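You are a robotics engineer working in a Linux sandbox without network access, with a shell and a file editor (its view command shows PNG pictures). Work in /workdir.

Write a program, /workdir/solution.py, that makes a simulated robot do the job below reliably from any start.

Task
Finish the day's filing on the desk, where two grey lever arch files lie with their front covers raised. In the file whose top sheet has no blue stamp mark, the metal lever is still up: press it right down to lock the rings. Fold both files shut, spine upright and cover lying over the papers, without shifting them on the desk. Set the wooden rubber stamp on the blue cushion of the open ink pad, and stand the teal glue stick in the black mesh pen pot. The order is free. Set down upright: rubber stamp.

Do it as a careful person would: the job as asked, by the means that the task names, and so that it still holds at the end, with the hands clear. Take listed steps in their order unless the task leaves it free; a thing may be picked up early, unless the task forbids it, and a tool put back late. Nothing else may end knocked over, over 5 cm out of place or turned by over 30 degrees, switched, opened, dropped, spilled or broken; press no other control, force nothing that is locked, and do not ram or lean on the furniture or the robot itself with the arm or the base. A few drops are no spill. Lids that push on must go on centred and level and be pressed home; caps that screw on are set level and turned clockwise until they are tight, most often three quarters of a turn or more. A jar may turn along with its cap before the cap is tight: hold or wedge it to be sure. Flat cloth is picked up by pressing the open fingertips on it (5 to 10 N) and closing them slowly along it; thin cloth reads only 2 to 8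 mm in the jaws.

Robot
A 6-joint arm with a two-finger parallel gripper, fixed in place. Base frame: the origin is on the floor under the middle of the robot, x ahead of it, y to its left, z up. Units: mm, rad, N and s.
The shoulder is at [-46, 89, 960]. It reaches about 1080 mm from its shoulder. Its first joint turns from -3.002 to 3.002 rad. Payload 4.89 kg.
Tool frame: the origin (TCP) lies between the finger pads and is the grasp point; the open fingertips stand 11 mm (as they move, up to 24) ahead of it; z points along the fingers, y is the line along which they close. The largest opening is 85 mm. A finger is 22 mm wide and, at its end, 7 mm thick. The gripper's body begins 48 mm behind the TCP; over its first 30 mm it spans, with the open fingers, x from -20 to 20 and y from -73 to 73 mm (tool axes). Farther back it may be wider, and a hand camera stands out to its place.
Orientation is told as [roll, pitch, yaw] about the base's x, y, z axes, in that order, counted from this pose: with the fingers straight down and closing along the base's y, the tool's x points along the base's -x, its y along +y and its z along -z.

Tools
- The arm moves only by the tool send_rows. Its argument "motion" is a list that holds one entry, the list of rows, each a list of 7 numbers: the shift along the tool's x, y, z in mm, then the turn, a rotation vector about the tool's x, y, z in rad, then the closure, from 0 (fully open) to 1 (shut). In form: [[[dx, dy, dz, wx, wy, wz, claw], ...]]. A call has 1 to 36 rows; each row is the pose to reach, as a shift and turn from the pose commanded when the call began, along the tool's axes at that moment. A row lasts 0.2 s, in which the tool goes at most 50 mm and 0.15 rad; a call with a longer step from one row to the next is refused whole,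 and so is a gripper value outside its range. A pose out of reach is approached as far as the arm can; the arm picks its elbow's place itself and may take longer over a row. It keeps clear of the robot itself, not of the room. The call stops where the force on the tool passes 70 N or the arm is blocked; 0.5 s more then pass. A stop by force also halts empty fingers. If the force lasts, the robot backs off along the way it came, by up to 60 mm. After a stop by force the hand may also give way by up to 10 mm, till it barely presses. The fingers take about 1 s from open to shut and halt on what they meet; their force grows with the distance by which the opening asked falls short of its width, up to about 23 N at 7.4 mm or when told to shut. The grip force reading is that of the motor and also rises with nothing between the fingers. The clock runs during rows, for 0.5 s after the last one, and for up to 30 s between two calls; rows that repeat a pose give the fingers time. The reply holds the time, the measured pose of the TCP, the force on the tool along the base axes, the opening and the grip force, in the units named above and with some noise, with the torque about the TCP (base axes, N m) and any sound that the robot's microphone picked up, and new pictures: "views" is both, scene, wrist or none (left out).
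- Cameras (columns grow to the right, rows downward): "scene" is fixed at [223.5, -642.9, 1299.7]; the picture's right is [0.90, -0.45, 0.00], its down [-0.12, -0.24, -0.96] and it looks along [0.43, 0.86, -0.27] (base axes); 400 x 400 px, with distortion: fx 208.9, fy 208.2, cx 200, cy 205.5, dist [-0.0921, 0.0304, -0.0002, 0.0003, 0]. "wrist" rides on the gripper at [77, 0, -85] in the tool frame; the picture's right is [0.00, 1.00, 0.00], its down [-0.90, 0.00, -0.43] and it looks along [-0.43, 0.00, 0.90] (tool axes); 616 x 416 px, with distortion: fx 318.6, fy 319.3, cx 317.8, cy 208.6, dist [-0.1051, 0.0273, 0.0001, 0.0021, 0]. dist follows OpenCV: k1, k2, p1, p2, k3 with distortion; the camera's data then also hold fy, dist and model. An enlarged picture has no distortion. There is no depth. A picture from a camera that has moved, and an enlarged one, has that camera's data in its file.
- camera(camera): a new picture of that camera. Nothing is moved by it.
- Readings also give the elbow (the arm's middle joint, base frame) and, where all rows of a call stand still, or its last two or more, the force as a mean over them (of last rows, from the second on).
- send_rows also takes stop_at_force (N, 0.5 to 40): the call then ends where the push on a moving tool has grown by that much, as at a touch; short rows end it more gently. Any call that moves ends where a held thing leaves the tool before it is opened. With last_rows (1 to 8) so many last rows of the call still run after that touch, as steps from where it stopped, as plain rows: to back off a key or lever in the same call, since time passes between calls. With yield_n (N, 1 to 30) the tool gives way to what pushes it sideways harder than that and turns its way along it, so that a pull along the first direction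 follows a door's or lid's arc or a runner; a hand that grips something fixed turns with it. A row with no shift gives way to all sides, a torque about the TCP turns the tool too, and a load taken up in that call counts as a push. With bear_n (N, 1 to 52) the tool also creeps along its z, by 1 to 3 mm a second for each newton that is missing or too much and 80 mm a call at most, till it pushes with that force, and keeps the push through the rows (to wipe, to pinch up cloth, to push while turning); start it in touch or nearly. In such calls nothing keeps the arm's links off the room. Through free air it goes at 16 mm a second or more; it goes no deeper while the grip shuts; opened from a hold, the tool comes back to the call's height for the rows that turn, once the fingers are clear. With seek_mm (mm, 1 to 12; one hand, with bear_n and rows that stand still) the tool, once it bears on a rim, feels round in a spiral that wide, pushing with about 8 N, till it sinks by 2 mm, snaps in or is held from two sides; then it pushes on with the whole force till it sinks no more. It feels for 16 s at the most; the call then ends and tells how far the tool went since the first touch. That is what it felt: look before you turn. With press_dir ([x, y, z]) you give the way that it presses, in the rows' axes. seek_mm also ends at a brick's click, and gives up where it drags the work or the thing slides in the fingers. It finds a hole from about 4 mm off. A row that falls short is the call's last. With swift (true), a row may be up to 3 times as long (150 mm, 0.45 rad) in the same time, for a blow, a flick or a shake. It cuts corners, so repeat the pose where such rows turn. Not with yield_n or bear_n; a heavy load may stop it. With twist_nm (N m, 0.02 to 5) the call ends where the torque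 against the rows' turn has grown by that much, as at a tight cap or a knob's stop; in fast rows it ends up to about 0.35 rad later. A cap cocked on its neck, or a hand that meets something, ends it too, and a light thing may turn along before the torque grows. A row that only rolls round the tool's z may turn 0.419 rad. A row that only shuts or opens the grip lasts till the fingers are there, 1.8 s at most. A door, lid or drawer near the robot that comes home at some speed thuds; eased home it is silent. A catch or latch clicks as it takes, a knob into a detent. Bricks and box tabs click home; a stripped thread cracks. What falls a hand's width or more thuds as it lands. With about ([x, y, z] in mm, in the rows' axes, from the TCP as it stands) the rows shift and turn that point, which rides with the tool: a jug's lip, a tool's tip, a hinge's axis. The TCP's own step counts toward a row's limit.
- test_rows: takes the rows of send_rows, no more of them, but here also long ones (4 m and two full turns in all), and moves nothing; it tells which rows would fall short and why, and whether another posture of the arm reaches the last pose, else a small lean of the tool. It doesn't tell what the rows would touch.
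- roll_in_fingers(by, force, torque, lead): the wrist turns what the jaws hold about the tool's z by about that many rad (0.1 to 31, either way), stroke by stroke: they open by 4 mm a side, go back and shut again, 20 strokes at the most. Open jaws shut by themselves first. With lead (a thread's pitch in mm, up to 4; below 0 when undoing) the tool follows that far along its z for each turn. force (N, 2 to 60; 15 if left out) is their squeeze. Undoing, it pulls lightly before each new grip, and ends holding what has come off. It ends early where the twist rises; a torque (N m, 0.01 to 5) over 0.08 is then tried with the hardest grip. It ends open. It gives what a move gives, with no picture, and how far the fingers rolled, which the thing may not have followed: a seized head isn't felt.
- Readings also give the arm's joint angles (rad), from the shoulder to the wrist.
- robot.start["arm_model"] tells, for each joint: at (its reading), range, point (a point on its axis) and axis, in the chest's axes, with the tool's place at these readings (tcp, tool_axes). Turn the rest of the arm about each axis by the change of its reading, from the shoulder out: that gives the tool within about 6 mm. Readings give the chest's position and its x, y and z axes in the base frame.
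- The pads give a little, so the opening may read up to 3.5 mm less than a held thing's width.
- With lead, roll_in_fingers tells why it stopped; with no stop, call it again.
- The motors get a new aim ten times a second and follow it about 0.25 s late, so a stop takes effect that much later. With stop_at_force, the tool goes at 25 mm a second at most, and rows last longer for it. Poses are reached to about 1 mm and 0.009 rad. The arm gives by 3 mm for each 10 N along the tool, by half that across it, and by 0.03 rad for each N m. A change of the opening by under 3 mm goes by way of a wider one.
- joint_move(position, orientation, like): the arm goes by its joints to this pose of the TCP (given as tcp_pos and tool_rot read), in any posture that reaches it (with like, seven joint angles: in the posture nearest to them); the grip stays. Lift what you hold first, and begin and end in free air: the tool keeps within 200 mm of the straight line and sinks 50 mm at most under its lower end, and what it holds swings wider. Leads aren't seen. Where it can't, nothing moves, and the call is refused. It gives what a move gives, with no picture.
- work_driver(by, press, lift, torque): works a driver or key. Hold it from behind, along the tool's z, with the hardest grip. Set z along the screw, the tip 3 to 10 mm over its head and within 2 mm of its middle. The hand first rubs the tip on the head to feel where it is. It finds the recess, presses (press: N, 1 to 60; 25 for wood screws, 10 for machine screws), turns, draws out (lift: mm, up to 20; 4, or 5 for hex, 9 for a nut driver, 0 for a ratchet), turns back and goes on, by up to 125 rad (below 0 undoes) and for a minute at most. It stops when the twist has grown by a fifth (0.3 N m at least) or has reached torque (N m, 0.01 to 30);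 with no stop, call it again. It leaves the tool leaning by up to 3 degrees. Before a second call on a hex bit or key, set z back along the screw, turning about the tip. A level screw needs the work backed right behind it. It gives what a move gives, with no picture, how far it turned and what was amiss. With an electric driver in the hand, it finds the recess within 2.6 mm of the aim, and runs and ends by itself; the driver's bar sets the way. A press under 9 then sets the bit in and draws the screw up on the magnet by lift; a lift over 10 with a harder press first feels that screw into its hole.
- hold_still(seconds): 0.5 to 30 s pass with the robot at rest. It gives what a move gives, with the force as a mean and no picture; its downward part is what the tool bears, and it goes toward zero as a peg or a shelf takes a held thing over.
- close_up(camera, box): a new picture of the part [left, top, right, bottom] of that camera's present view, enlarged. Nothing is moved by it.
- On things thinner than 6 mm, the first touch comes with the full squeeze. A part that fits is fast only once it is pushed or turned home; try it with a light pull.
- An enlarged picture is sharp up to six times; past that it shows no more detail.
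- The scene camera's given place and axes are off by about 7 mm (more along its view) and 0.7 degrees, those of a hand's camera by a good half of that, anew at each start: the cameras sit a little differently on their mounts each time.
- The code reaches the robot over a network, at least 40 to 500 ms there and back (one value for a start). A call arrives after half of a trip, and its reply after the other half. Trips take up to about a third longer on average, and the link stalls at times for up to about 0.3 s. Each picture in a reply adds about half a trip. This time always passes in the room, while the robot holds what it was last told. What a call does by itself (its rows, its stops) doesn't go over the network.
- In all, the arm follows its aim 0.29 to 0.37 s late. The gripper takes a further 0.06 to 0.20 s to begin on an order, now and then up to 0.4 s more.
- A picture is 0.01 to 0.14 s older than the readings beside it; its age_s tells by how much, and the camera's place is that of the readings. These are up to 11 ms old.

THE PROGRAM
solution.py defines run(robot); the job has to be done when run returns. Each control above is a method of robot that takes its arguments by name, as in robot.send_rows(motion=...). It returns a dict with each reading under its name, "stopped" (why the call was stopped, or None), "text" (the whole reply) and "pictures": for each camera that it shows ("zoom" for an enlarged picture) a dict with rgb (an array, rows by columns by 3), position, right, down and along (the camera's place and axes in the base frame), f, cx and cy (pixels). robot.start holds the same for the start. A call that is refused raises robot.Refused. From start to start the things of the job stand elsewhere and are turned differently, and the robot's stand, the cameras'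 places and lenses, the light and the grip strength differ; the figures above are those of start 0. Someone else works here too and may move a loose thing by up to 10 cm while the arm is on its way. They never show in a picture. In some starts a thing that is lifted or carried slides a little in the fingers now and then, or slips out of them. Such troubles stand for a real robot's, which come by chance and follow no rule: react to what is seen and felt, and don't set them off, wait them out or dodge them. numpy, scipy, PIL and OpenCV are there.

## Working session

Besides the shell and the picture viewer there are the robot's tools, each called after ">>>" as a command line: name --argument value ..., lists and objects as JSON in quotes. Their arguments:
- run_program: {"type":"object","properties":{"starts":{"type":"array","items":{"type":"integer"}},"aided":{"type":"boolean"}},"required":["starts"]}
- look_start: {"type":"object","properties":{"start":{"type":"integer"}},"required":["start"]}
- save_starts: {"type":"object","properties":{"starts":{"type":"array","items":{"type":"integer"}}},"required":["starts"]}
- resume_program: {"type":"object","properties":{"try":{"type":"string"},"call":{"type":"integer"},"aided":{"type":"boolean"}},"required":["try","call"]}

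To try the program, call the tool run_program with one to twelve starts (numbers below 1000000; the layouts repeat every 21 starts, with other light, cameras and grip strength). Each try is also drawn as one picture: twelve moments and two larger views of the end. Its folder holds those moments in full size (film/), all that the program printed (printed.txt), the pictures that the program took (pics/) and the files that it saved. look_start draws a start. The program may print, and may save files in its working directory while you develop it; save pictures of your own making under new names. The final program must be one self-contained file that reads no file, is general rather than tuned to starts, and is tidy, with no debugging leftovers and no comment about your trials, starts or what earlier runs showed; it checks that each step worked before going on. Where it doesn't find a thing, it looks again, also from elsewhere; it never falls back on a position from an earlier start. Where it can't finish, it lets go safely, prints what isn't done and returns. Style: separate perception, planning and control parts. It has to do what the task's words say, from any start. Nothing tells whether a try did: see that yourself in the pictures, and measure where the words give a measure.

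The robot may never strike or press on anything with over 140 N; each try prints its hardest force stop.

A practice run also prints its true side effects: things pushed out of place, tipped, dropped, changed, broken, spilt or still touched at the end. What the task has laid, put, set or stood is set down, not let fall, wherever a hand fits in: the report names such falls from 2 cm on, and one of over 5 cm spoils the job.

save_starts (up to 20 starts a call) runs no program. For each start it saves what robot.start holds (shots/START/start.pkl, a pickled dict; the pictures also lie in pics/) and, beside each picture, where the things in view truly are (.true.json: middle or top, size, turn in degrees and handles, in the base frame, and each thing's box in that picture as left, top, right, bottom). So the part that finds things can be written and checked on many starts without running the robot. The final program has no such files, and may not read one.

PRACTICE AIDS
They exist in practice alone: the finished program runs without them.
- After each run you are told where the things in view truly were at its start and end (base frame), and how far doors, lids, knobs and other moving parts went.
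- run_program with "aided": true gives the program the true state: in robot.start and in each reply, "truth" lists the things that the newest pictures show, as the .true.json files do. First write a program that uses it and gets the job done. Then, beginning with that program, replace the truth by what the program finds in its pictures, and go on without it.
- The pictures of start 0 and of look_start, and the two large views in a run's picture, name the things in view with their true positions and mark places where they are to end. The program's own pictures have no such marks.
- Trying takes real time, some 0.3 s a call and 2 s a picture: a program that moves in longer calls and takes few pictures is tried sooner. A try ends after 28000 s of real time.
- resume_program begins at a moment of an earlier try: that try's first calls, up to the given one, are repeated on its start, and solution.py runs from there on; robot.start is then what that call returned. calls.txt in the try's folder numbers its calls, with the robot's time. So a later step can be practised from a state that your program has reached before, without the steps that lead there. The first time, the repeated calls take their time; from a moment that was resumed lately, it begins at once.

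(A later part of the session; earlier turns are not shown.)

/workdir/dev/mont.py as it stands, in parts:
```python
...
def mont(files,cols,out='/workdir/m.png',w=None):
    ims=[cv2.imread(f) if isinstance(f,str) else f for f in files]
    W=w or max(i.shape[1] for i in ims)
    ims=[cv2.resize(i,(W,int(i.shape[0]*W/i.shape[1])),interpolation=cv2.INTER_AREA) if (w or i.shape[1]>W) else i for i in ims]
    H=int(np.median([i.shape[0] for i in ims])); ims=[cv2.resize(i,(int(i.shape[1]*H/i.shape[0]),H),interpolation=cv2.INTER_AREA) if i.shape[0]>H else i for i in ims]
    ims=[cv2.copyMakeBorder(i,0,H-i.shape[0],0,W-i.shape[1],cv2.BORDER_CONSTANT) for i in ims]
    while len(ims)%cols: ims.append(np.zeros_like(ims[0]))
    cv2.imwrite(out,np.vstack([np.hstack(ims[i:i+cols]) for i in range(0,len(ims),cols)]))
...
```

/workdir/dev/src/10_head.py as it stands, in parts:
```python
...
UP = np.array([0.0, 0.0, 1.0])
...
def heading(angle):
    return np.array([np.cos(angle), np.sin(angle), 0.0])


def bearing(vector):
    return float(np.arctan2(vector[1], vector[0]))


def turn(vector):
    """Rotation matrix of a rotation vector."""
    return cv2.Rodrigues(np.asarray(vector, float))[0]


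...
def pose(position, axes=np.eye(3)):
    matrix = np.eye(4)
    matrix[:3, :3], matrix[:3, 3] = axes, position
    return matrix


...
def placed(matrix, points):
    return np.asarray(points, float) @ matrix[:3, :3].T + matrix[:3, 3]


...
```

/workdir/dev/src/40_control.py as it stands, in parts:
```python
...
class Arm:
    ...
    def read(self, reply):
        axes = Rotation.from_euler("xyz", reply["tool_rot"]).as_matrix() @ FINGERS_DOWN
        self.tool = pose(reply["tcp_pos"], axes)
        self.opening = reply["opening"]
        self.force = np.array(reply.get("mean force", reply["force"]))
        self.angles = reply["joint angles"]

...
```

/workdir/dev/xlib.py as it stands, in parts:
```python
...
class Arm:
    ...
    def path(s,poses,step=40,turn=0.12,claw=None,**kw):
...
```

```bash
cd /workdir; cat dev/src/10_head.py
```

```text
"""Finish the filing: lock the open lever, fold both files shut, put stamp and glue stick away.

The parts, in order: measures and geometry, perception, planning, control, the job.
Lengths are in mm, angles in rad unless a name says otherwise; poses are 4 x 4 matrices.
"""
import itertools
from dataclasses import dataclass, field

import cv2
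import numpy as np
from scipy.optimize import least_squares, minimize
from scipy.spatial.transform import Rotation

# ======================================================================================
# Measures
# ======================================================================================

DESK_HEIGHT = 750.0

# A file's frame lies in the middle of the fold between back board and spine: x runs along
# the fold away from the robot, y from the papers to the spine, z up.
FILE_HALF = 175.0                   # half of the fold's length
BOARD = 281.0                       # width of the back board
COVER = 281.0                       # width of the front cover
SPINE = 70.0
CARD = 2.5                          # thickness of the boards
COVER_STOP = np.radians(108)        # angle at which the cover rests against the spine
RING_REST = np.radians(70.5)        # spine angle at which the cover comes to lie on the rings
LEVER_PIVOT = np.array([19.0, -48.5, 17.0])
LEVER_LENGTH = 97.0
LEVER_UP = np.radians(68)

STAMP_BLOCK = (62.0, 32.0, 20.0)
STAMP_KNOB = 60.0                   # height of the knob's widest part
STAMP_HEIGHT = 78.0
KNOB_WIDTH = 30.0
GLUE_WIDTH = 24.5
GLUE_HEIGHT = 97.0
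GLUE_CAP = 58.0                     # height at which the teal part begins
CUSHION = (96.0, 58.0)
CUSHION_TOP = 14.0
POT_RADIUS = 40.0
POT_HEIGHT = 98.0
POT_FLOOR = 4.0

FULL_OPENING = 85.0
FINGER_HALF_WIDTH = 11.0
FINGER_THICKNESS = 7.0
FINGERS_DOWN = np.diag([-1.0, 1.0, -1.0])
CAMERA_PLACE = np.array([77.0, 0.0, -85.0])
CAMERA_AXES = np.array([[0.0, -0.902, -0.432], [1.0, 0.0, 0.0], [0.0, -0.432, 0.902]])
UP = np.array([0.0, 0.0, 1.0])


class Trouble(Exception):
    """A step did not go as planned."""


class Slipped(Trouble):
    """The held thing has left the fingers."""


# ======================================================================================
# Geometry
# ======================================================================================

def unit(vector):
    vector = np.asarray(vector, float)
    return vector / np.linalg.norm(vector)


def heading(angle):
    return np.array([np.cos(angle), np.sin(angle), 0.0])


def bearing(vector):
    return float(np.arctan2(vector[1], vector[0]))


def turn(vector):
    """Rotation matrix of a rotation vector."""
    return cv2.Rodrigues(np.asarray(vector, float))[0]


def turn_between(first, second):
    """Rotation vector from one pose to another, in the axes of the first."""
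    return Rotation.from_matrix(first[:3, :3].T @ second[:3, :3]).as_rotvec()


def axes_from(z, x_hint):
    z = unit(z)
    x = unit(x_hint - z * (z @ x_hint))
    return np.column_stack([x, np.cross(z, x), z])


def pose(position, axes=np.eye(3)):
    matrix = np.eye(4)
    matrix[:3, :3], matrix[:3, 3] = axes, position
    return matrix


def level_pose(x, y, z, yaw):
    return pose([x, y, z], turn(yaw * UP))


def pose_with(point, at, axes):
    """The pose with these axes whose own `point` lies at `at`."""
    return pose(np.asarray(at, float) - axes @ np.asarray(point, float), axes)


def inverse(matrix):
    return pose(-matrix[:3, :3].T @ matrix[:3, 3], matrix[:3, :3].T)


def placed(matrix, points):
    return np.asarray(points, float) @ matrix[:3, :3].T + matrix[:3, 3]


def shifted(matrix, shift):
    return pose(matrix[:3, 3] + shift, matrix[:3, :3])


def gap(first, second):
    """Distance and angle between two poses."""
    return (np.linalg.norm(first[:3, 3] - second[:3, 3]),
            np.linalg.norm(turn_between(first, second)))


def in_steps(start, poses, step, angle_step=0.11):
    """Straight stretches from `start` through `poses`, cut into short steps."""
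    steps = []
    for end in poses:
        shift, spin = end[:3, 3] - start[:3, 3], turn_between(start, end)
        count = int(np.ceil(max(1.0, np.linalg.norm(shift) / step,
                                np.linalg.norm(spin) / angle_step)))
        steps += [pose(start[:3, 3] + shift * part, start[:3, :3] @ turn(spin * part))
                  for part in np.arange(1, count + 1) / count]
        start = end
    return steps


def tip_length(opening):
    """How far the fingertips stand ahead of the TCP."""
    return 24.0 - 13.0 * (opening / FULL_OPENING) ** 2.3


def cover_frame(spine_angle, cover_angle=COVER_STOP):
    """The cover in its file's frame: y from its fold to its free edge, z to its inside."""
    return pose(SPINE * np.array([0.0, np.cos(spine_angle), np.sin(spine_angle)]),
                turn([spine_angle + cover_angle, 0.0, 0.0]))


def lever_end(angle, radius=LEVER_LENGTH):
    return LEVER_PIVOT + radius * np.array([-np.cos(angle), 0.0, np.sin(angle)])
```

```bash
cd /workdir; cat dev/src/30_planning.py dev/src/40_control.py; cat dev/x7.py; cat dev/mont.py
```

```text
# ======================================================================================
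# Planning: the arm's reach, what is in the way, and the hand's paths
# ======================================================================================

class Kinematics:
    """The arm in its elbow-up posture; joints are listed as in the robot's readings."""

    def __init__(self, start):
        model = start["arm_model"]
        points, axes = np.array(model["point"]), np.array(model["axis"])
        side = axes[1]
        self.base = np.array(start["chest position"]) + points[0]
        self.upper = np.linalg.norm(np.cross(points[3] - points[1], side))
        self.fore = np.linalg.norm(np.cross(points[4] - points[3], side))
        self.aside = (points[6] - points[0]) @ side
        self.wrist = abs((points[6] - points[5]) @ axes[5])
        self.hand = (np.array(model["tcp"]) - points[5]) @ axes[6]
        self.low, self.high = np.array(model["range"]).T + [[0.04], [-0.04]]
        self.low[[2, 3, 5]] = 0.0, 0.16, 0.3
        self.high[[2, 3, 5]] = 0.0, 2.7, 2.7

    def joints(self, tool):
        """Joint angles for a tool pose, or None if it is out of reach."""
        x, z = tool[:3, 0], tool[:3, 2]
        centre = tool[:3, 3] - self.hand * z - self.base
        radius = np.hypot(centre[0], centre[1])
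        if radius < 1.5 * self.aside:
            return None
        swing = bearing(centre) - np.arcsin(self.aside / radius)
        out, side = heading(swing), heading(swing + np.pi / 2)
        link = unit(z[2] * -out + (z @ out) * UP + 1e-9)
        ahead, above = (centre - self.wrist * link) @ out, centre[2] - self.wrist * link[2]
        bend = ((ahead ** 2 + above ** 2 - self.upper ** 2 - self.fore ** 2)
                / (2 * self.upper * self.fore))
        if abs(bend) >= 1:
            return None
        elbow = np.arccos(bend)
        shoulder = np.arctan2(ahead, above) - np.arctan2(self.fore * np.sin(elbow),
                                                         self.upper + self.fore * bend)
        pitch = shoulder + elbow + np.pi / 2 - np.arctan2(link @ out, link[2])
        roll = np.arctan2(link @ tool[:3, 1], -link @ x)
        angles = np.array([swing, shoulder, 0.0, elbow, pitch, np.arccos(z @ side), roll])
        return angles if np.all((angles >= self.low) & (angles <= self.high)) else None

    def skeleton(self, angles):
        """Tool pose, and the points elbow, end of forearm, wrist and root of the hand."""
        swing, shoulder, _, elbow, pitch, lean, roll = angles
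        out, side = heading(swing), heading(swing + np.pi / 2)

        def slope(angle):
            return np.sin(angle) * out + np.cos(angle) * UP

        middle = self.base + self.upper * slope(shoulder)
        end = middle + self.fore * slope(shoulder + elbow)
        link_angle = shoulder + elbow - pitch + np.pi / 2
        link = slope(link_angle)
        root = end + self.aside * side + self.wrist * link
        z = np.cos(lean) * side + np.sin(lean) * slope(link_angle + np.pi / 2)
        tool = pose(root + self.hand * z, axes_from(z, turn(roll * z) @ -link))
        return tool, np.array([middle, end, end + self.aside * side, root])

    def strain(self, poses):
        """How near the poses come to the arm's limits: 0 when at ease, inf when past them."""
        worst = 0.0
        for tool in poses:
            angles = self.joints(tool)
            if angles is None:
                return np.inf
            excess = [0.6 - angles[3], angles[3] - 2.35, abs(angles[0]) - 1.7,
                      abs(angles[5] - np.pi / 2) - 0.7, abs(angles[6]) - 2.75]
            worst = max(worst, 2.0 * np.sum(np.maximum(excess, 0.0)))
        return worst


def hand_spheres(opening):
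    """Spheres (x, y, z, radius) that fill the gripper and its camera, in the tool frame."""
    inner, tip = opening / 2, tip_length(opening)
    spheres = [(80, 0, -95, 32), (50, 0, -115, 25), (0, 0, -100, 45), (0, 0, -145, 50),
               (0, 0, -190, 52)]
    for side in (-1, 1):
        spheres += [(x, side * (inner + 3.5), tip - back, 3.5)
                    for x in (-7.5, 0, 7.5) for back in (3.5, 11, 19, 27, 35)]
        spheres += [(x, side * (inner + 10), tip - back, 4.5)
                    for x in (-3, 3) for back in (11, 19, 27, 35)]
        spheres += [(x, side * (inner + 10), tip - 48, 11) for x in (-8, 8)]
        spheres += [(0, side * (0.25 * opening + 32), -50, 20), (0, side * 22, -68, 22)]
    return np.array(spheres, float)


@dataclass
class Box:
    """A solid block between two corners that are given in a frame."""
    frame: np.ndarray
    low: tuple
    high: tuple

    def distance(self, points):
        local = (points - self.frame[:3, 3]) @ self.frame[:3, :3]
        outside = np.maximum(self.low - local, local - self.high)
        return np.linalg.norm(np.maximum(outside, 0), axis=1) + np.minimum(outside.max(1), 0)


@dataclass
class Tube:
    """A round wall about a frame's z; solid when the inner radius is negative."""
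    frame: np.ndarray
    inner: float
    outer: float
    height: float

    def distance(self, points):
        local = (points - self.frame[:3, 3]) @ self.frame[:3, :3]
        radius = np.hypot(local[:, 0], local[:, 1])
        across = np.maximum(self.inner - radius, radius - self.outer)
        along = np.maximum(-local[:, 2], local[:, 2] - self.height)
        return (np.hypot(np.maximum(across, 0), np.maximum(along, 0))
                + np.minimum(np.maximum(across, along), 0))


class Space:
    """Free space for the arm with a given opening and load among given solids."""

    def __init__(self, kinematics, solids, opening, load=None):
        self.kinematics, self.solids = kinematics, solids
        self.spheres = hand_spheres(opening)
        if load is not None:
            self.spheres = np.vstack([self.spheres, load])

    def clearance(self, poses):
        """The least distance between the arm at these poses and any solid."""
        points, radii = [], []
        for tool in poses:
            angles = self.kinematics.joints(tool)
            if angles is None:
                return -np.inf
            elbow, end, wrist, root = self.kinematics.skeleton(angles)[1]
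            links = [*np.linspace(elbow, end, 6), (end + wrist) / 2, wrist, root]
            points += [placed(tool, self.spheres[:, :3]), links]
            radii += [self.spheres[:, 3], np.full(len(links), 68.0)]
        points, radii = np.vstack(points), np.concatenate(radii)
        return min((solid.distance(points) - radii).min() for solid in self.solids)

    def raised(self, tool, height):
        """The pose lifted to a height, and drawn in toward the robot as far as that needs."""
        lifted = shifted(tool, max(0.0, height - tool[2, 3]) * UP)
        inward = -heading(bearing(tool[:3, 3] - self.kinematics.base))
        for distance in range(0, 400, 10):
            if self.kinematics.joints(shifted(lifted, distance * inward)) is not None:
                return shifted(lifted, distance * inward)
        return tool

    def swing(self, start, goal):
        """Poses on the way from one pose to another when all joints turn evenly."""
        first, last = self.kinematics.joints(start), self.kinematics.joints(goal)
        if first is None or last is None:
            return in_steps(start, [goal], 40.0)
        distance, angle = gap(start, goal)
        count = int(2 + max(distance / 35.0, angle / 0.1, np.abs(last - first).max() / 0.12))
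        parts = np.arange(1, count) / count
        parts = 0.5 * parts + 0.5 * parts ** 2 * (3 - 2 * parts)
        return [self.kinematics.skeleton(first + (last - first) * part)[0]
                for part in parts] + [goal]

    def routes(self, start, goal, margin=22.0):
        """Clear ways from one pose to another, the lowest first."""
        leaving = min(margin, self.clearance([start]) - 3.0)
        arriving = min(margin, self.clearance([goal]) - 3.0)
        lowest = min(start[2, 3], goal[2, 3])
        for height in lowest + np.array([0, 30, 60, 100, 150, 210, 280, 360, 450]):
            first, last = self.raised(start, height), self.raised(goal, height)
            if height == lowest:
                first, last = start, goal
            rise = in_steps(start, [first], 30.0) if gap(start, first)[0] > 1 else []
            sink = in_steps(last, [goal], 30.0) if gap(last, goal)[0] > 1 else []
            across = self.swing(first, last)
            if (self.clearance(across) >= min(leaving, arriving)
                    and (not rise or self.clearance(rise) >= leaving)
                    and (not sink or self.clearance(sink) >= arriving)):
                yield rise + across + sink


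def ranked(kinematics, options):
    """The plans of (cost, poses) pairs that are in reach, the easiest first."""
    costs = [(cost + kinematics.strain(poses), poses) for cost, poses in options]
    return [poses for cost, poses in sorted(costs, key=lambda pair: pair[0]) if cost < np.inf]


def view_pose(target, direction, slope, distance, roll=0.0):
    """Tool pose whose camera sees `target` just above the fingers.

    The camera looks toward the compass angle `direction`, leaning by `slope` from straight down.
    """
    def ray(angle):
        return np.sin(angle) * heading(direction) - np.cos(angle) * UP

    sight = ray(slope)
    along, down = ray(slope + 0.15), ray(slope + 0.15 + np.pi / 2)
    camera = turn(roll * sight) @ np.column_stack([np.cross(down, along), down, along])
    axes = Rotation.from_matrix(camera @ CAMERA_AXES.T).as_matrix()
    return pose_with(CAMERA_PLACE, target - distance * sight, axes)


def view_plans(kinematics, target, direction, slope, distance, roll=0.0):
    """Viewpoints for a target, as near to the wished one as the arm allows."""
    options = []
    for swing, lean, scale in itertools.product((0, -0.25, 0.25, -0.5, 0.5, -0.8, 0.8),
                                                (0, 0.15, 0.3, 0.45, 0.6), (1.0, 0.85, 1.2)):
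        tool = view_pose(target, direction + swing, slope + lean, distance * scale, roll)
        options.append((abs(swing) + 1.5 * lean + 2 * abs(scale - 1), [tool]))
    return ranked(kinematics, options)


def fingertip_toward(axes, direction):
    """The point on the rim of the shut fingertips that leads in a direction."""
    x, y, _ = direction @ axes
    scale = 1.0 / max(abs(x) / FINGER_HALF_WIDTH, abs(y) / FINGER_THICKNESS, 0.01)
    return np.array([x * scale, y * scale, tip_length(0)])


def lever_plans(kinematics, file):
    """Paths of the shut fingers: over the lever, behind it, then along its arc.

    The arc winds in a little, so that friction turns the push downward and the file stays put.
    """
    options = []
    for ahead, aside, roll in itertools.product((0.3, 0.45, 0.6), (0.35, 0.22, 0.1),
                                                (0.0, 0.4, 0.8, np.pi / 2)):
        axes = axes_from([np.tan(ahead), np.tan(aside), -1.0], -heading(np.pi / 2 - roll))
        edge = fingertip_toward(axes, -heading(0.0))
        arc = [pose_with(edge, lever_end(angle, LEVER_LENGTH - 6.0 * (LEVER_UP - angle)), axes)
               for angle in np.radians(np.arange(80, 7, -6))]
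        path = [shifted(arc[0], -50.0 * axes[:, 2])] + arc
        options.append((2 * (ahead - aside) + roll, [file @ tool for tool in path]))
    return ranked(kinematics, options)


FORK_OPENING = 40.0


def fork_plans(kinematics, file):
    """Paths of the parted fingers: round the cover's near edge, down with it, and away.

    One finger tips the cover over, the other then bears it till it lies on the rings.
    """
    rest = np.array([0.0, -FORK_OPENING / 2, tip_length(FORK_OPENING) - 15.0])
    away = -55.0 * heading(0.0)
    options = []
    for pitch, swing in itertools.product((0.65, 0.78, 0.9, 1.0), (0, -0.2, 0.2, -0.4, 0.4)):
        z = np.cos(pitch) * heading(swing) - np.sin(pitch) * UP
        arc = []
        for angle in np.linspace(np.radians(7.5), RING_REST + np.radians(2.5), 23):
            cover = cover_frame(angle)
            arc.append(pose_with(rest, placed(cover, [-FILE_HALF, 150.0, CARD / 2]),
                                 axes_from(z, -cover[:3, 1])))
        path = [shifted(arc[0], away)] + arc + [shifted(arc[-1], away)]
        options.append((2 * abs(pitch - 0.76) + abs(swing), [file @ tool for tool in path]))
    return ranked(kinematics, options)


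def press_plans(kinematics, file, points):
    """Poses that bring the lowest corner of the shut fingers to points in a file's frame."""
    options = []
    for ahead, aside in itertools.product((0.15, 0.3, 0.45, 0.6, 0.75), (0.0, 0.2, -0.2)):
        axes = axes_from([np.tan(ahead), np.tan(aside), -1.0], -heading(0.0))
        corner = [FINGER_HALF_WIDTH, -FINGER_THICKNESS * np.sign(aside), tip_length(0)]
        options.append((ahead + 2 * abs(aside),
                        [file @ pose_with(corner, point, axes) for point in points]))
    return ranked(kinematics, options)


# ======================================================================================
# Control
# ======================================================================================

class Arm:
    """Moves the hand through poses in the base frame and keeps track of what it was told."""

    def __init__(self, robot):
        self.robot = robot
        self.kinematics = Kinematics(robot.start)
        self.read(robot.start)
        self.aim = self.tool
        self.asked_opening = FULL_OPENING

    def read(self, reply):
        axes = Rotation.from_euler("xyz", reply["tool_rot"]).as_matrix() @ FINGERS_DOWN
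        self.tool = pose(reply["tcp_pos"], axes)
        self.opening = reply["opening"]
        self.force = np.array(reply.get("mean force", reply["force"]))
        self.angles = reply["joint angles"]

    def rows(self, poses):
        closure = 1.0 - self.asked_opening / FULL_OPENING
        back = inverse(self.aim)
        return [[[*map(float, (back @ tool)[:3, 3]), *map(float, turn_between(self.aim, tool)),
                  float(closure)] for tool in poses]]

    def can_follow(self, poses):
        """Whether the robot itself finds these poses in reach and clear of its own body."""
        every = int(np.ceil(len(poses) / 30))
        try:
            reply = self.robot.test_rows(motion=self.rows(poses[every - 1:-1:every] + poses[-1:]))
        except self.robot.Refused:
            return False
        return "fall short" not in reply["text"]

    def follow(self, poses, step=45.0, **options):
        """Move through the poses; tells whether the touch asked for in `options` ended it."""
        steps = in_steps(self.aim, poses, step)
        while steps:
            count = 1
            while count < min(36, len(steps)) and gap(self.aim, steps[count])[1] < 1.8:
                count += 1
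            part, steps = steps[:count], steps[count:]
            reply = self.robot.send_rows(motion=self.rows(part), **options)
            self.read(reply)
            if reply["stopped"]:
                return self.halted(reply["stopped"], part)
            self.aim = part[-1]
            if "bear_n" in options:
                self.aim = pose(self.tool[:3, 3] - 0.3 * self.force, self.aim[:3, :3])
            distance, angle = gap(self.aim, self.tool)
            if distance > 12.0 or angle > 0.06:
                self.aim = self.tool
                self.settle(self.tool)
                raise Trouble("the arm fell short of its path")
        return False

    def halted(self, reason, poses):
        """Take up the pose at which a call was stopped; only a wanted touch is no trouble."""
        if "as much as was asked" in reason:
            nearest = min(poses, key=lambda tool: gap(tool, self.tool)[0])
            self.aim = pose(self.tool[:3, 3], nearest[:3, :3])
            return True
        self.aim = self.tool
        raise (Slipped if "left the tool" in reason else Trouble)(reason)

    def shift(self, shift, step=45.0, **options):
        return self.follow([shifted(self.aim, shift)], step, **options)

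    def settle(self, tool):
        """Name a nearby pose outright, so that no error of the relative moves carries over."""
        angles = Rotation.from_matrix(tool[:3, :3] @ FINGERS_DOWN).as_euler("xyz")
        try:
            reply = self.robot.joint_move(position=tool[:3, 3].tolist(),
                                          orientation=angles.tolist(), like=list(self.angles))
        except self.robot.Refused:
            self.aim = self.tool
            return
        self.read(reply)
        self.aim = tool
        if reply["stopped"]:
            self.halted(reply["stopped"], [tool])

    def travel(self, space, plans, step=45.0, tries=25):
        """Go to the first pose of the first plan that can be followed through; returns it."""
        for plan in itertools.islice(plans, tries):
            for route in itertools.islice(space.routes(self.aim, plan[0]), 2):
                if self.can_follow(route + plan[1:]):
                    self.follow(route, step)
                    self.settle(plan[0])
                    return plan
        raise Trouble("no clear way was found")

    def set_opening(self, opening):
        self.asked_opening = opening
        self.follow([self.aim])

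    def rest(self, seconds=0.6):
        """Stand still for a moment; returns the mean force on the tool."""
        self.read(self.robot.hold_still(seconds=seconds))
        return self.force


import pickle
def run(robot):
    arm=Arm(robot); K=arm.kinematics; log=[]; truth={}
    def note(r):
        for t in r.get('truth',[]): truth[t['name']+('_top' if 'top' in t else '')]=t
    note(robot.start)
    def snap(tag,box=None):
        r=robot.close_up(camera='wrist',box=box) if box else robot.camera(camera='wrist'); note(r)
        log.append(dict(tag=tag,pic=r['pictures']['zoom' if box else 'wrist'],tool=arm.tool.copy(),opening=arm.opening))
    print(K.joints(arm.tool)-arm.angles, gap(K.skeleton(arm.angles)[0],arm.tool))
    floor=[Box(np.eye(4),(-3000,-3000,0),(3000,3000,1030))]
    def sweep(az): return view_plans(K,K.base*[1,1,0]+720*heading(az)+750*UP,az,0.52,680)
    arm.shift(80*UP)
    arm.travel(Space(K,floor,85),sweep(bearing(arm.tool[:3,3]-K.base))); snap('first')
    an=bearing(truth['bill file spine']['axis'])
    for a in (0.7,0.1,-0.5):
        arm.travel(Space(K,floor,85),sweep(an+a)); snap('sweep')
    for n in ('voucher','bill'):
        F=pose(truth[n+' file spine']['pivot'],turn(an*UP))
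        for d,s,dist,roll in ((0.3,0.4,520,0.0),(0.3,0.6,480,-1.2)):
            pl=[p for p in view_plans(K,placed(F,[0,-90,40]),an+d,s,dist,roll) if Space(K,floor,85).clearance(p)>15]
            arm.travel(Space(K,floor,85),pl); snap(n); print(n,np.round(arm.angles,2))
    pickle.dump((log,truth),open('log.pkl','wb'))
import sys,cv2,numpy as np
def mont(files,cols,out='/workdir/m.png',w=None):
    ims=[cv2.imread(f) if isinstance(f,str) else f for f in files]
    W=w or max(i.shape[1] for i in ims)
    ims=[cv2.resize(i,(W,int(i.shape[0]*W/i.shape[1])),interpolation=cv2.INTER_AREA) if (w or i.shape[1]>W) else i for i in ims]
    H=int(np.median([i.shape[0] for i in ims])); ims=[cv2.resize(i,(int(i.shape[1]*H/i.shape[0]),H),interpolation=cv2.INTER_AREA) if i.shape[0]>H else i for i in ims]
    ims=[cv2.copyMakeBorder(i,0,H-i.shape[0],0,W-i.shape[1],cv2.BORDER_CONSTANT) for i in ims]
    while len(ims)%cols: ims.append(np.zeros_like(ims[0]))
    cv2.imwrite(out,np.vstack([np.hstack(ims[i:i+cols]) for i in range(0,len(ims),cols)]))
if __name__=='__main__':
    mont(sys.argv[3:],int(sys.argv[1]),w=int(sys.argv[2]))
```

```bash
cd /workdir; cat > dev/load.py <<'E'
import pickle,numpy as np,cv2,sys,glob
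sys.path.insert(0,'/workdir/dev')
from mont import mont
def load(s,run='014'):
    return pickle.load(open(f'/workdir/runs/{run}_start{s}/log.pkl','rb'))
def bgr(e): return np.ascontiguousarray(e['pic']['rgb'][:,:,::-1])
E
python3 - <<'E'
import sys; sys.path.insert(0,'dev')
from load import *
log,truth=load(0)
print(log[0]['pic'].keys()); print({k:v for k,v in log[0]['pic'].items() if k!='rgb'})
for k,v in truth.items(): print(k,v)
mont([bgr(e) for e in log],3)
E
```

```text
dict_keys(['position', 'right', 'down', 'along', 'f', 'cx', 'cy', 'fy', 'dist', 'model', 'age_s', 'rgb'])
{'position': array([ 225.3,  346.1, 1340.5]), 'right': array([-0.9023,  0.4311,  0.0041]), 'down': array([0.3405, 0.7067, 0.6202]), 'along': array([ 0.2645,  0.5609, -0.7845]), 'f': 318.6, 'cx': 317.8, 'cy': 208.6, 'fy': 319.3, 'dist': array([-1.051e-01,  2.730e-02,  1.000e-04,  2.100e-03,  0.000e+00]), 'model': 'radial', 'age_s': 0.099}
voucher file spine {'name': 'voucher file spine', 'centre': [875.0, 220.0, 751.0], 'handles': [[751.0, 96.0, 751.0]], 'moves': 'turns', 'axis': [0.71, 0.71, 0.0], 'pivot': [897.0, 192.0, 751.0], 'now': 0.0, 'shut_open': [90.0, 0.0]}
bill file spine {'name': 'bill file spine', 'centre': [400.0, 695.0, 751.0], 'handles': [[276.0, 571.0, 751.0]], 'moves': 'turns', 'axis': [0.71, 0.71, 0.0], 'pivot': [422.0, 667.0, 751.0], 'now': 0.0, 'shut_open': [90.0, 0.0]}
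rubber stamp {'name': 'rubber stamp', 'centre': [643.0, 272.0, 789.0], 'size': [62.0, 32.0, 78.0], 'yaw': 122.0, 'tilt': 0, 'foot_top_z': [750.0, 828.0], 'handles': [[643.0, 272.0, 811.0]]}
ink pad_top {'name': 'ink pad', 'top': [728.0, 321.0, 764.0], 'size': [96.0, 58.0], 'yaw': -132.0}
glue stick {'name': 'glue stick', 'centre': [709.0, 504.0, 798.0], 'size': [25.0, 24.0, 97.0], 'yaw': 142.0, 'tilt': 0, 'foot_top_z': [750.0, 847.0]}
pen pot {'name': 'pen pot', 'centre': [905.0, 480.0, 799.0], 'size': [80.0, 80.0, 98.0], 'yaw': 31.0, 'tilt': 0, 'foot_top_z': [750.0, 848.0]}
bill file cover {'name': 'bill file cover', 'centre': [404.0, 685.0, 888.0], 'handles': [[435.0, 654.0, 1015.0]], 'moves': 'turns', 'axis': [0.71, 0.71, 0.0], 'pivot': [372.0, 717.0, 751.0], 'now': 108.0, 'shut_open': [101.0, 0.0]}
bill file lever {'name': 'bill file lever', 'centre': [429.0, 617.0, 768.0], 'handles': [[400.0, 577.0, 769.0]], 'moves': 'turns', 'axis': [-0.71, 0.71, 0.0], 'pivot': [464.0, 651.0, 768.0], 'now': -0.0, 'shut_open': [0.0, 68.0]}
voucher file lever {'name': 'voucher file lever', 'centre': [926.0, 164.0, 814.0], 'handles': [[919.0, 146.0, 859.0]], 'moves': 'turns', 'axis': [-0.71, 0.71, 0.0], 'pivot': [940.0, 176.0, 768.0], 'now': 68.0, 'shut_open': [0.0, 68.0]}
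voucher file cover {'name': 'voucher file cover', 'centre': [879.0, 210.0, 887.0], 'handles': [[909.0, 180.0, 1016.0]], 'moves': 'turns', 'axis': [0.71, 0.71, 0.0], 'pivot': [847.0, 242.0, 751.0], 'now': 108.0, 'shut_open': [101.0, 0.0]}
voucher file arches {'name': 'voucher file arches', 'centre': [905.0, 184.0, 789.0], 'moves': 'turns', 'axis': [-0.71, -0.71, 0.0], 'pivot': [906.0, 183.0, 756.0], 'now': 24.0, 'shut_open': [0.0, 25.0]}
cash voucher {'name': 'cash voucher', 'centre': [1000.0, 97.0, 754.0], 'corners': [[1188.0, 118.0, 753.0], [1041.0, 269.0, 753.0], [828.0, 62.0, 753.0], [975.0, -89.0, 753.0]], 'top_z': 755.0, 'own_corners': [[828.0, 62.0, 753.0], [975.0, -89.0, 753.0], [1188.0, 118.0, 753.0], [1041.0, 269.0, 753.0]], 'lies_open': 1.0}
voucher file {'name': 'voucher file', 'centre': [997.0, 92.0, 776.0], 'size': [281.0, 350.0, 53.0], 'yaw': -45.0, 'tilt': 0, 'foot_top_z': [750.0, 803.0]}
bill file arches {'name': 'bill file arches', 'centre': [440.0, 649.0, 787.0], 'moves': 'turns', 'axis': [-0.71, -0.71, 0.0], 'pivot': [431.0, 658.0, 756.0], 'now': -0.0, 'shut_open': [0.0, 25.0]}
stamped bill {'name': 'stamped bill', 'centre': [521.0, 558.0, 753.0], 'corners': [[557.0, 731.0, 753.0], [346.0, 536.0, 753.0], [484.0, 386.0, 753.0], [687.0, 582.0, 753.0]], 'top_z': 754.0, 'own_corners': [[346.0, 536.0, 753.0], [484.0, 386.0, 753.0], [687.0, 582.0, 753.0], [557.0, 731.0, 753.0]], 'lies_open': 1.0}
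filed bill {'name': 'filed bill', 'centre': [515.0, 566.0, 753.0], 'corners': [[556.0, 733.0, 753.0], [346.0, 536.0, 753.0], [487.0, 385.0, 753.0], [697.0, 582.0, 753.0]], 'top_z': 754.0, 'own_corners': [[346.0, 536.0, 753.0], [487.0, 385.0, 753.0], [697.0, 582.0, 753.0], [556.0, 733.0, 753.0]], 'lies_open': 1.0}
bill file {'name': 'bill file', 'centre': [522.0, 567.0, 776.0], 'size': [281.0, 350.0, 53.0], 'yaw': -45.0, 'tilt': 0, 'foot_top_z': [750.0, 803.0]}
```

View /workdir/m.png

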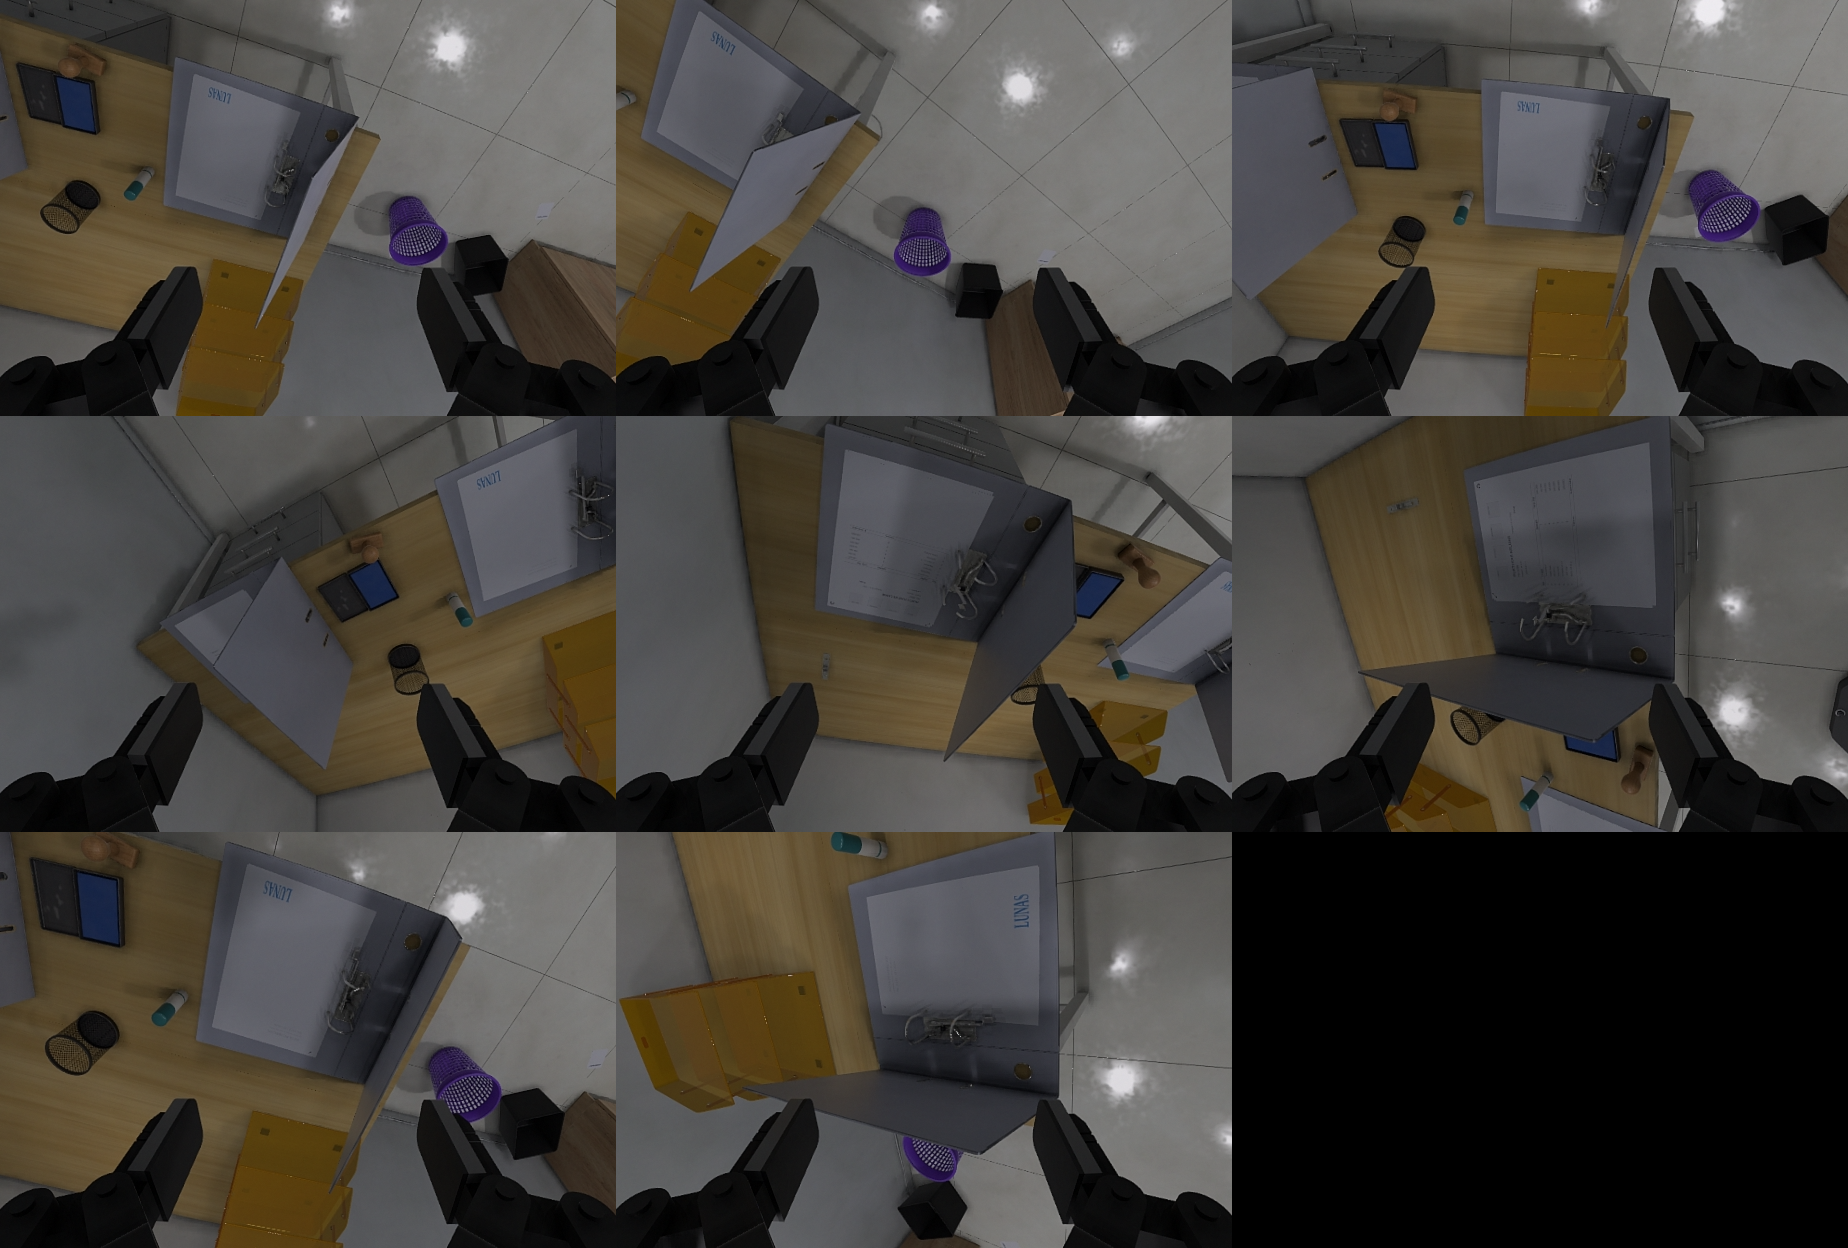

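```bash
cd /workdir; python3 - <<'E'
import sys; sys.path.insert(0,'dev')
from load import *
ims=[]
for s in (1,12,13,24,28):
    log,truth=load(s)
    ims+=[bgr(log[i]) for i in (0,1,2,3,4)]
mont(ims,5,w=400)
E
```

```text
(no output)
```

View /workdir/m.png

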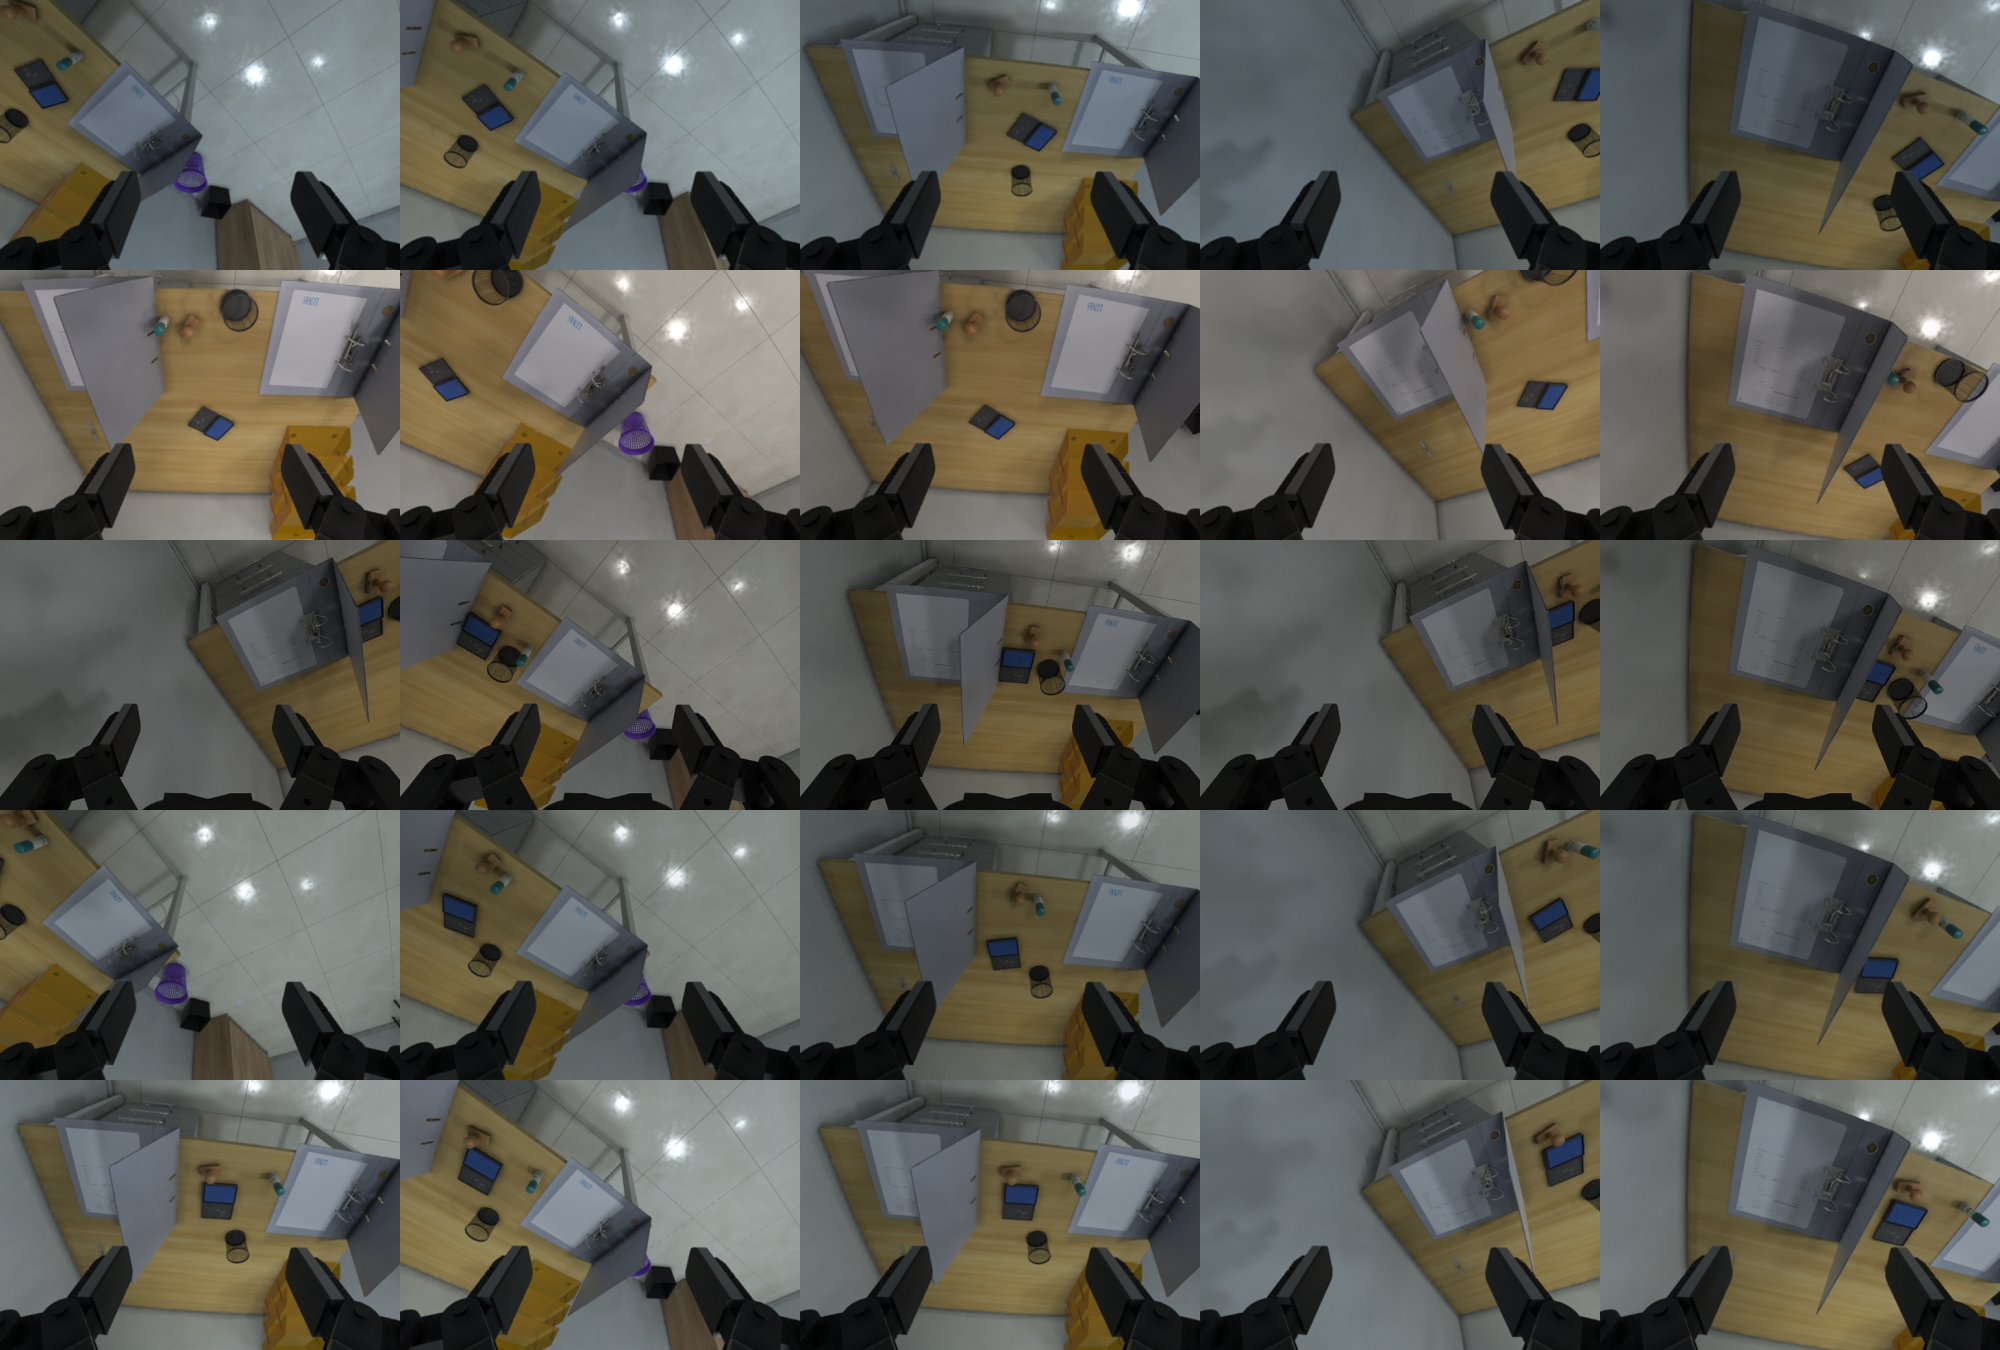

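```bash
cd /workdir; python3 dev/mont.py 4 480 runs/012_start6/pics/{122,127,132,137}_zoom.png; cat runs/012_start6/pics/122_zoom.json; cat runs/014_start0/calls.txt | head -12
```

```text
{"position": [343.4, -361.0, 877.9], "right": [0.9039, 0.4277, -0.0042], "down": [0.2031, -0.4206, 0.8842], "along": [0.3765, -0.8001, -0.4671], "f": 723.6, "cx": 308.2, "cy": 209.8, "age_s": 0.051}1 1.1 s send_rows
2 1.3 s test_rows
3 4.8 s send_rows
4 5.7 s joint_move
5 5.9 s camera
6 6.1 s test_rows
7 8.1 s send_rows
8 9.0 s joint_move
9 9.2 s camera
10 9.4 s test_rows
11 12.1 s send_rows
12 13.1 s joint_move
```

View /workdir/m.png

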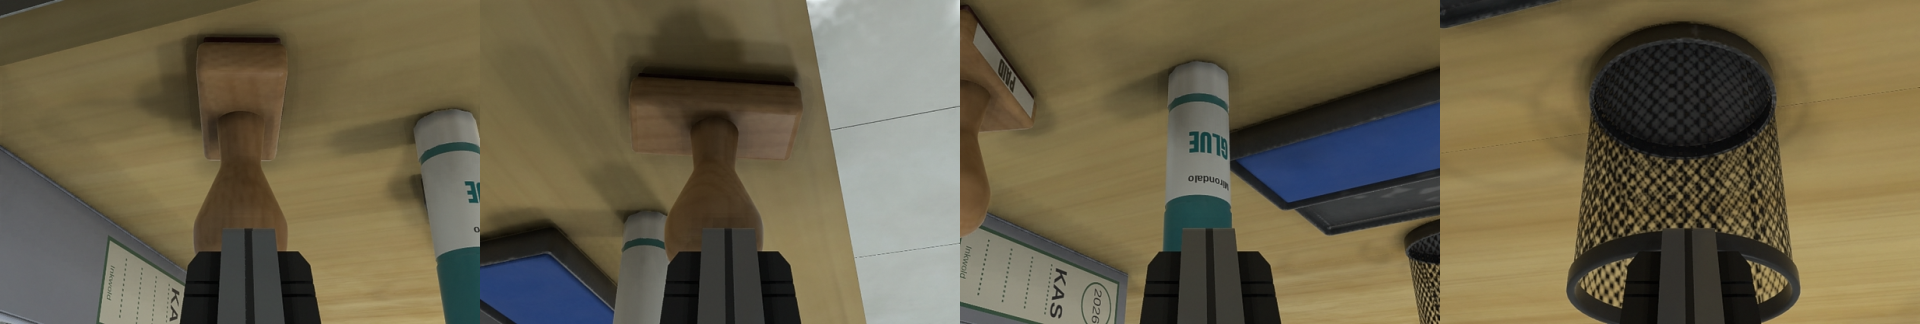

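```bash
cd /workdir; cat >> dev/load.py <<'E'
def src(*names):
    g={}
    for n in names: exec(compile(open(f'/workdir/dev/src/{n}').read(),n,'exec'),sys.modules['__main__'].__dict__)
E
python3 - <<'E'
import sys; sys.path.insert(0,'dev')
from load import *
src('10_head.py')
np.set_printoptions(precision=2,suppress=True,linewidth=200)
def proj(p,P):
    R=np.array([p['right'],p['down'],p['along']]); K=np.array([[p['f'],0,p['cx']],[0,p.get('fy',p['f']),p['cy']],[0,0,1]])
    return cv2.projectPoints((np.array(P,float).reshape(-1,3)-p['position'])@R.T,np.zeros(3),np.zeros(3),K,np.array(p.get('dist',np.zeros(5))))[0].reshape(-1,2)
for s in (0,1,12,13,24,28):
    log,t=load(s); e=log[2]; p=e['pic']; im=cv2.GaussianBlur(p['rgb'].astype(np.float32),(0,0),0.8)+4
    L=np.log(im); A=L[...,0]-L[...,1]; B=L[...,2]-L[...,1]; Y=im.mean(2)
    wood=(B<-0.35)&(B>-1.2)&(A>-0.05)&(A<0.4)
    grey=(abs(B)<0.3)&(abs(A)<0.25)&(Y>50)
    print(s,'f',p['f'],'wood a',np.percentile(A[wood],[2,16,50,84,98]),'b',np.percentile(B[wood],[2,16,50,84,98]),'Y',np.percentile(Y[wood],[2,50,98]))
    print('   grey a',np.percentile(A[grey],[5,50,95]),'b',np.percentile(B[grey],[5,50,95]),np.median(Y[grey]))
    a0,b0,y0=np.median(A[wood]),np.median(B[wood]),np.median(Y[wood])
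    out=''
    an=bearing(t['bill file spine']['axis']); F=pose(t['bill file spine']['pivot'],turn(an*UP))
    for n,P in (('knob',np.r_[t['rubber stamp']['centre'][:2],812]),('block',np.r_[t['rubber stamp']['centre'][:2],768]+22*heading(np.radians(t['rubber stamp']['yaw']))),('cap',np.r_[t['glue stick']['centre'][:2],830]),('body',np.r_[t['glue stick']['centre'][:2],775]),('blue',t['ink pad_top']['top']),('potbot',np.r_[t['pen pot']['centre'][:2],753]),('board',placed(F,[0,-268,0])),('tray',placed(F,[330,-40,60]))):
        x,y=np.round(proj(p,P)[0]).astype(int)
        if 0<=y<416 and 0<=x<616: out+=f' {n} {A[y,x]-a0:.2f},{B[y,x]-b0:.2f},{Y[y,x]/y0:.2f}'
    print('  ',out)
E
```

```text
0 f 318.6 wood a [0.15 0.16 0.18 0.23 0.34] b [-1.16 -0.52 -0.41 -0.38 -0.36] Y [52.99 76.06 98.75]
   grey a [-0.02  0.    0.03] b [-0.05 -0.    0.11] 96.012535
    knob 0.11,0.04,0.94 block 0.14,-0.02,0.83 cap -0.85,0.46,0.54 body -0.14,0.36,1.05 blue -0.54,0.97,0.69 potbot -0.10,0.46,0.32 board -0.20,0.53,1.15 tray 0.12,-0.84,0.85
1 f 318.6 wood a [0.06 0.08 0.1  0.14 0.3 ] b [-1.04 -0.46 -0.4  -0.37 -0.35] Y [ 58.26  88.51 112.66]
   grey a [-0.11 -0.09 -0.03] b [-0.05  0.03  0.13] 103.81114
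    knob 0.10,0.04,0.83 block 0.10,0.04,0.77 cap -0.46,0.31,0.61 body -0.12,0.28,0.90 blue -0.57,0.97,0.74 potbot -0.12,0.42,0.36 board -0.20,0.53,1.28 tray -0.16,0.37,0.30
12 f 318.6 wood a [0.16 0.17 0.19 0.21 0.35] b [-1.06 -0.48 -0.45 -0.42 -0.38] Y [ 64.89  95.25 116.33]
   grey a [0.   0.02 0.06] b [-0.08  0.02  0.07] 102.15234
    knob 0.11,0.07,0.98 block 0.15,0.00,0.78 cap -0.72,0.44,0.81 body -0.23,0.37,1.09 blue -0.53,0.97,0.77 potbot -0.13,0.45,0.54 board -0.20,0.51,1.23 tray 0.12,-0.77,0.80
13 f 318.6 wood a [0.13 0.15 0.16 0.18 0.34] b [-1.04 -0.51 -0.46 -0.42 -0.38] Y [43.33 76.32 96.66]
   grey a [-0.03 -0.02  0.02] b [-0.09 -0.02  0.06] 92.59819
    knob 0.09,0.14,1.02 block 0.12,0.03,0.76 cap -0.69,0.46,0.72 body -0.12,0.37,1.14 blue -0.56,0.99,0.64 potbot -0.15,0.43,0.33 board -0.20,0.52,1.15 tray -0.21,0.42,0.22
24 f 318.6 wood a [0.08 0.1  0.12 0.14 0.3 ] b [-1.02 -0.48 -0.44 -0.4  -0.37] Y [46.88 75.65 95.29]
   grey a [-0.09 -0.06 -0.03] b [-0.07 -0.01  0.09] 89.54154
    knob 0.13,0.02,0.80 block 0.14,0.03,0.85 cap -0.84,0.45,0.61 body -0.13,0.35,0.91 blue -0.54,0.96,0.70 potbot -0.16,0.44,0.30 board -0.18,0.53,1.24 tray -0.15,0.43,0.71
28 f 318.6 wood a [0.09 0.1  0.12 0.14 0.31] b [-1.03 -0.46 -0.42 -0.38 -0.36] Y [ 58.26  95.05 118.26]
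   grey a [-0.08 -0.06 -0.02] b [-0.06  0.    0.1 ] 110.67089
    knob 0.12,0.06,0.90 block 0.13,0.03,0.77 cap -0.74,0.39,0.46 body -0.26,0.33,0.66 blue -0.53,0.96,0.68 potbot -0.11,0.41,0.33 board -0.53,0.50,0.89 tray -0.18,0.40,0.30
```

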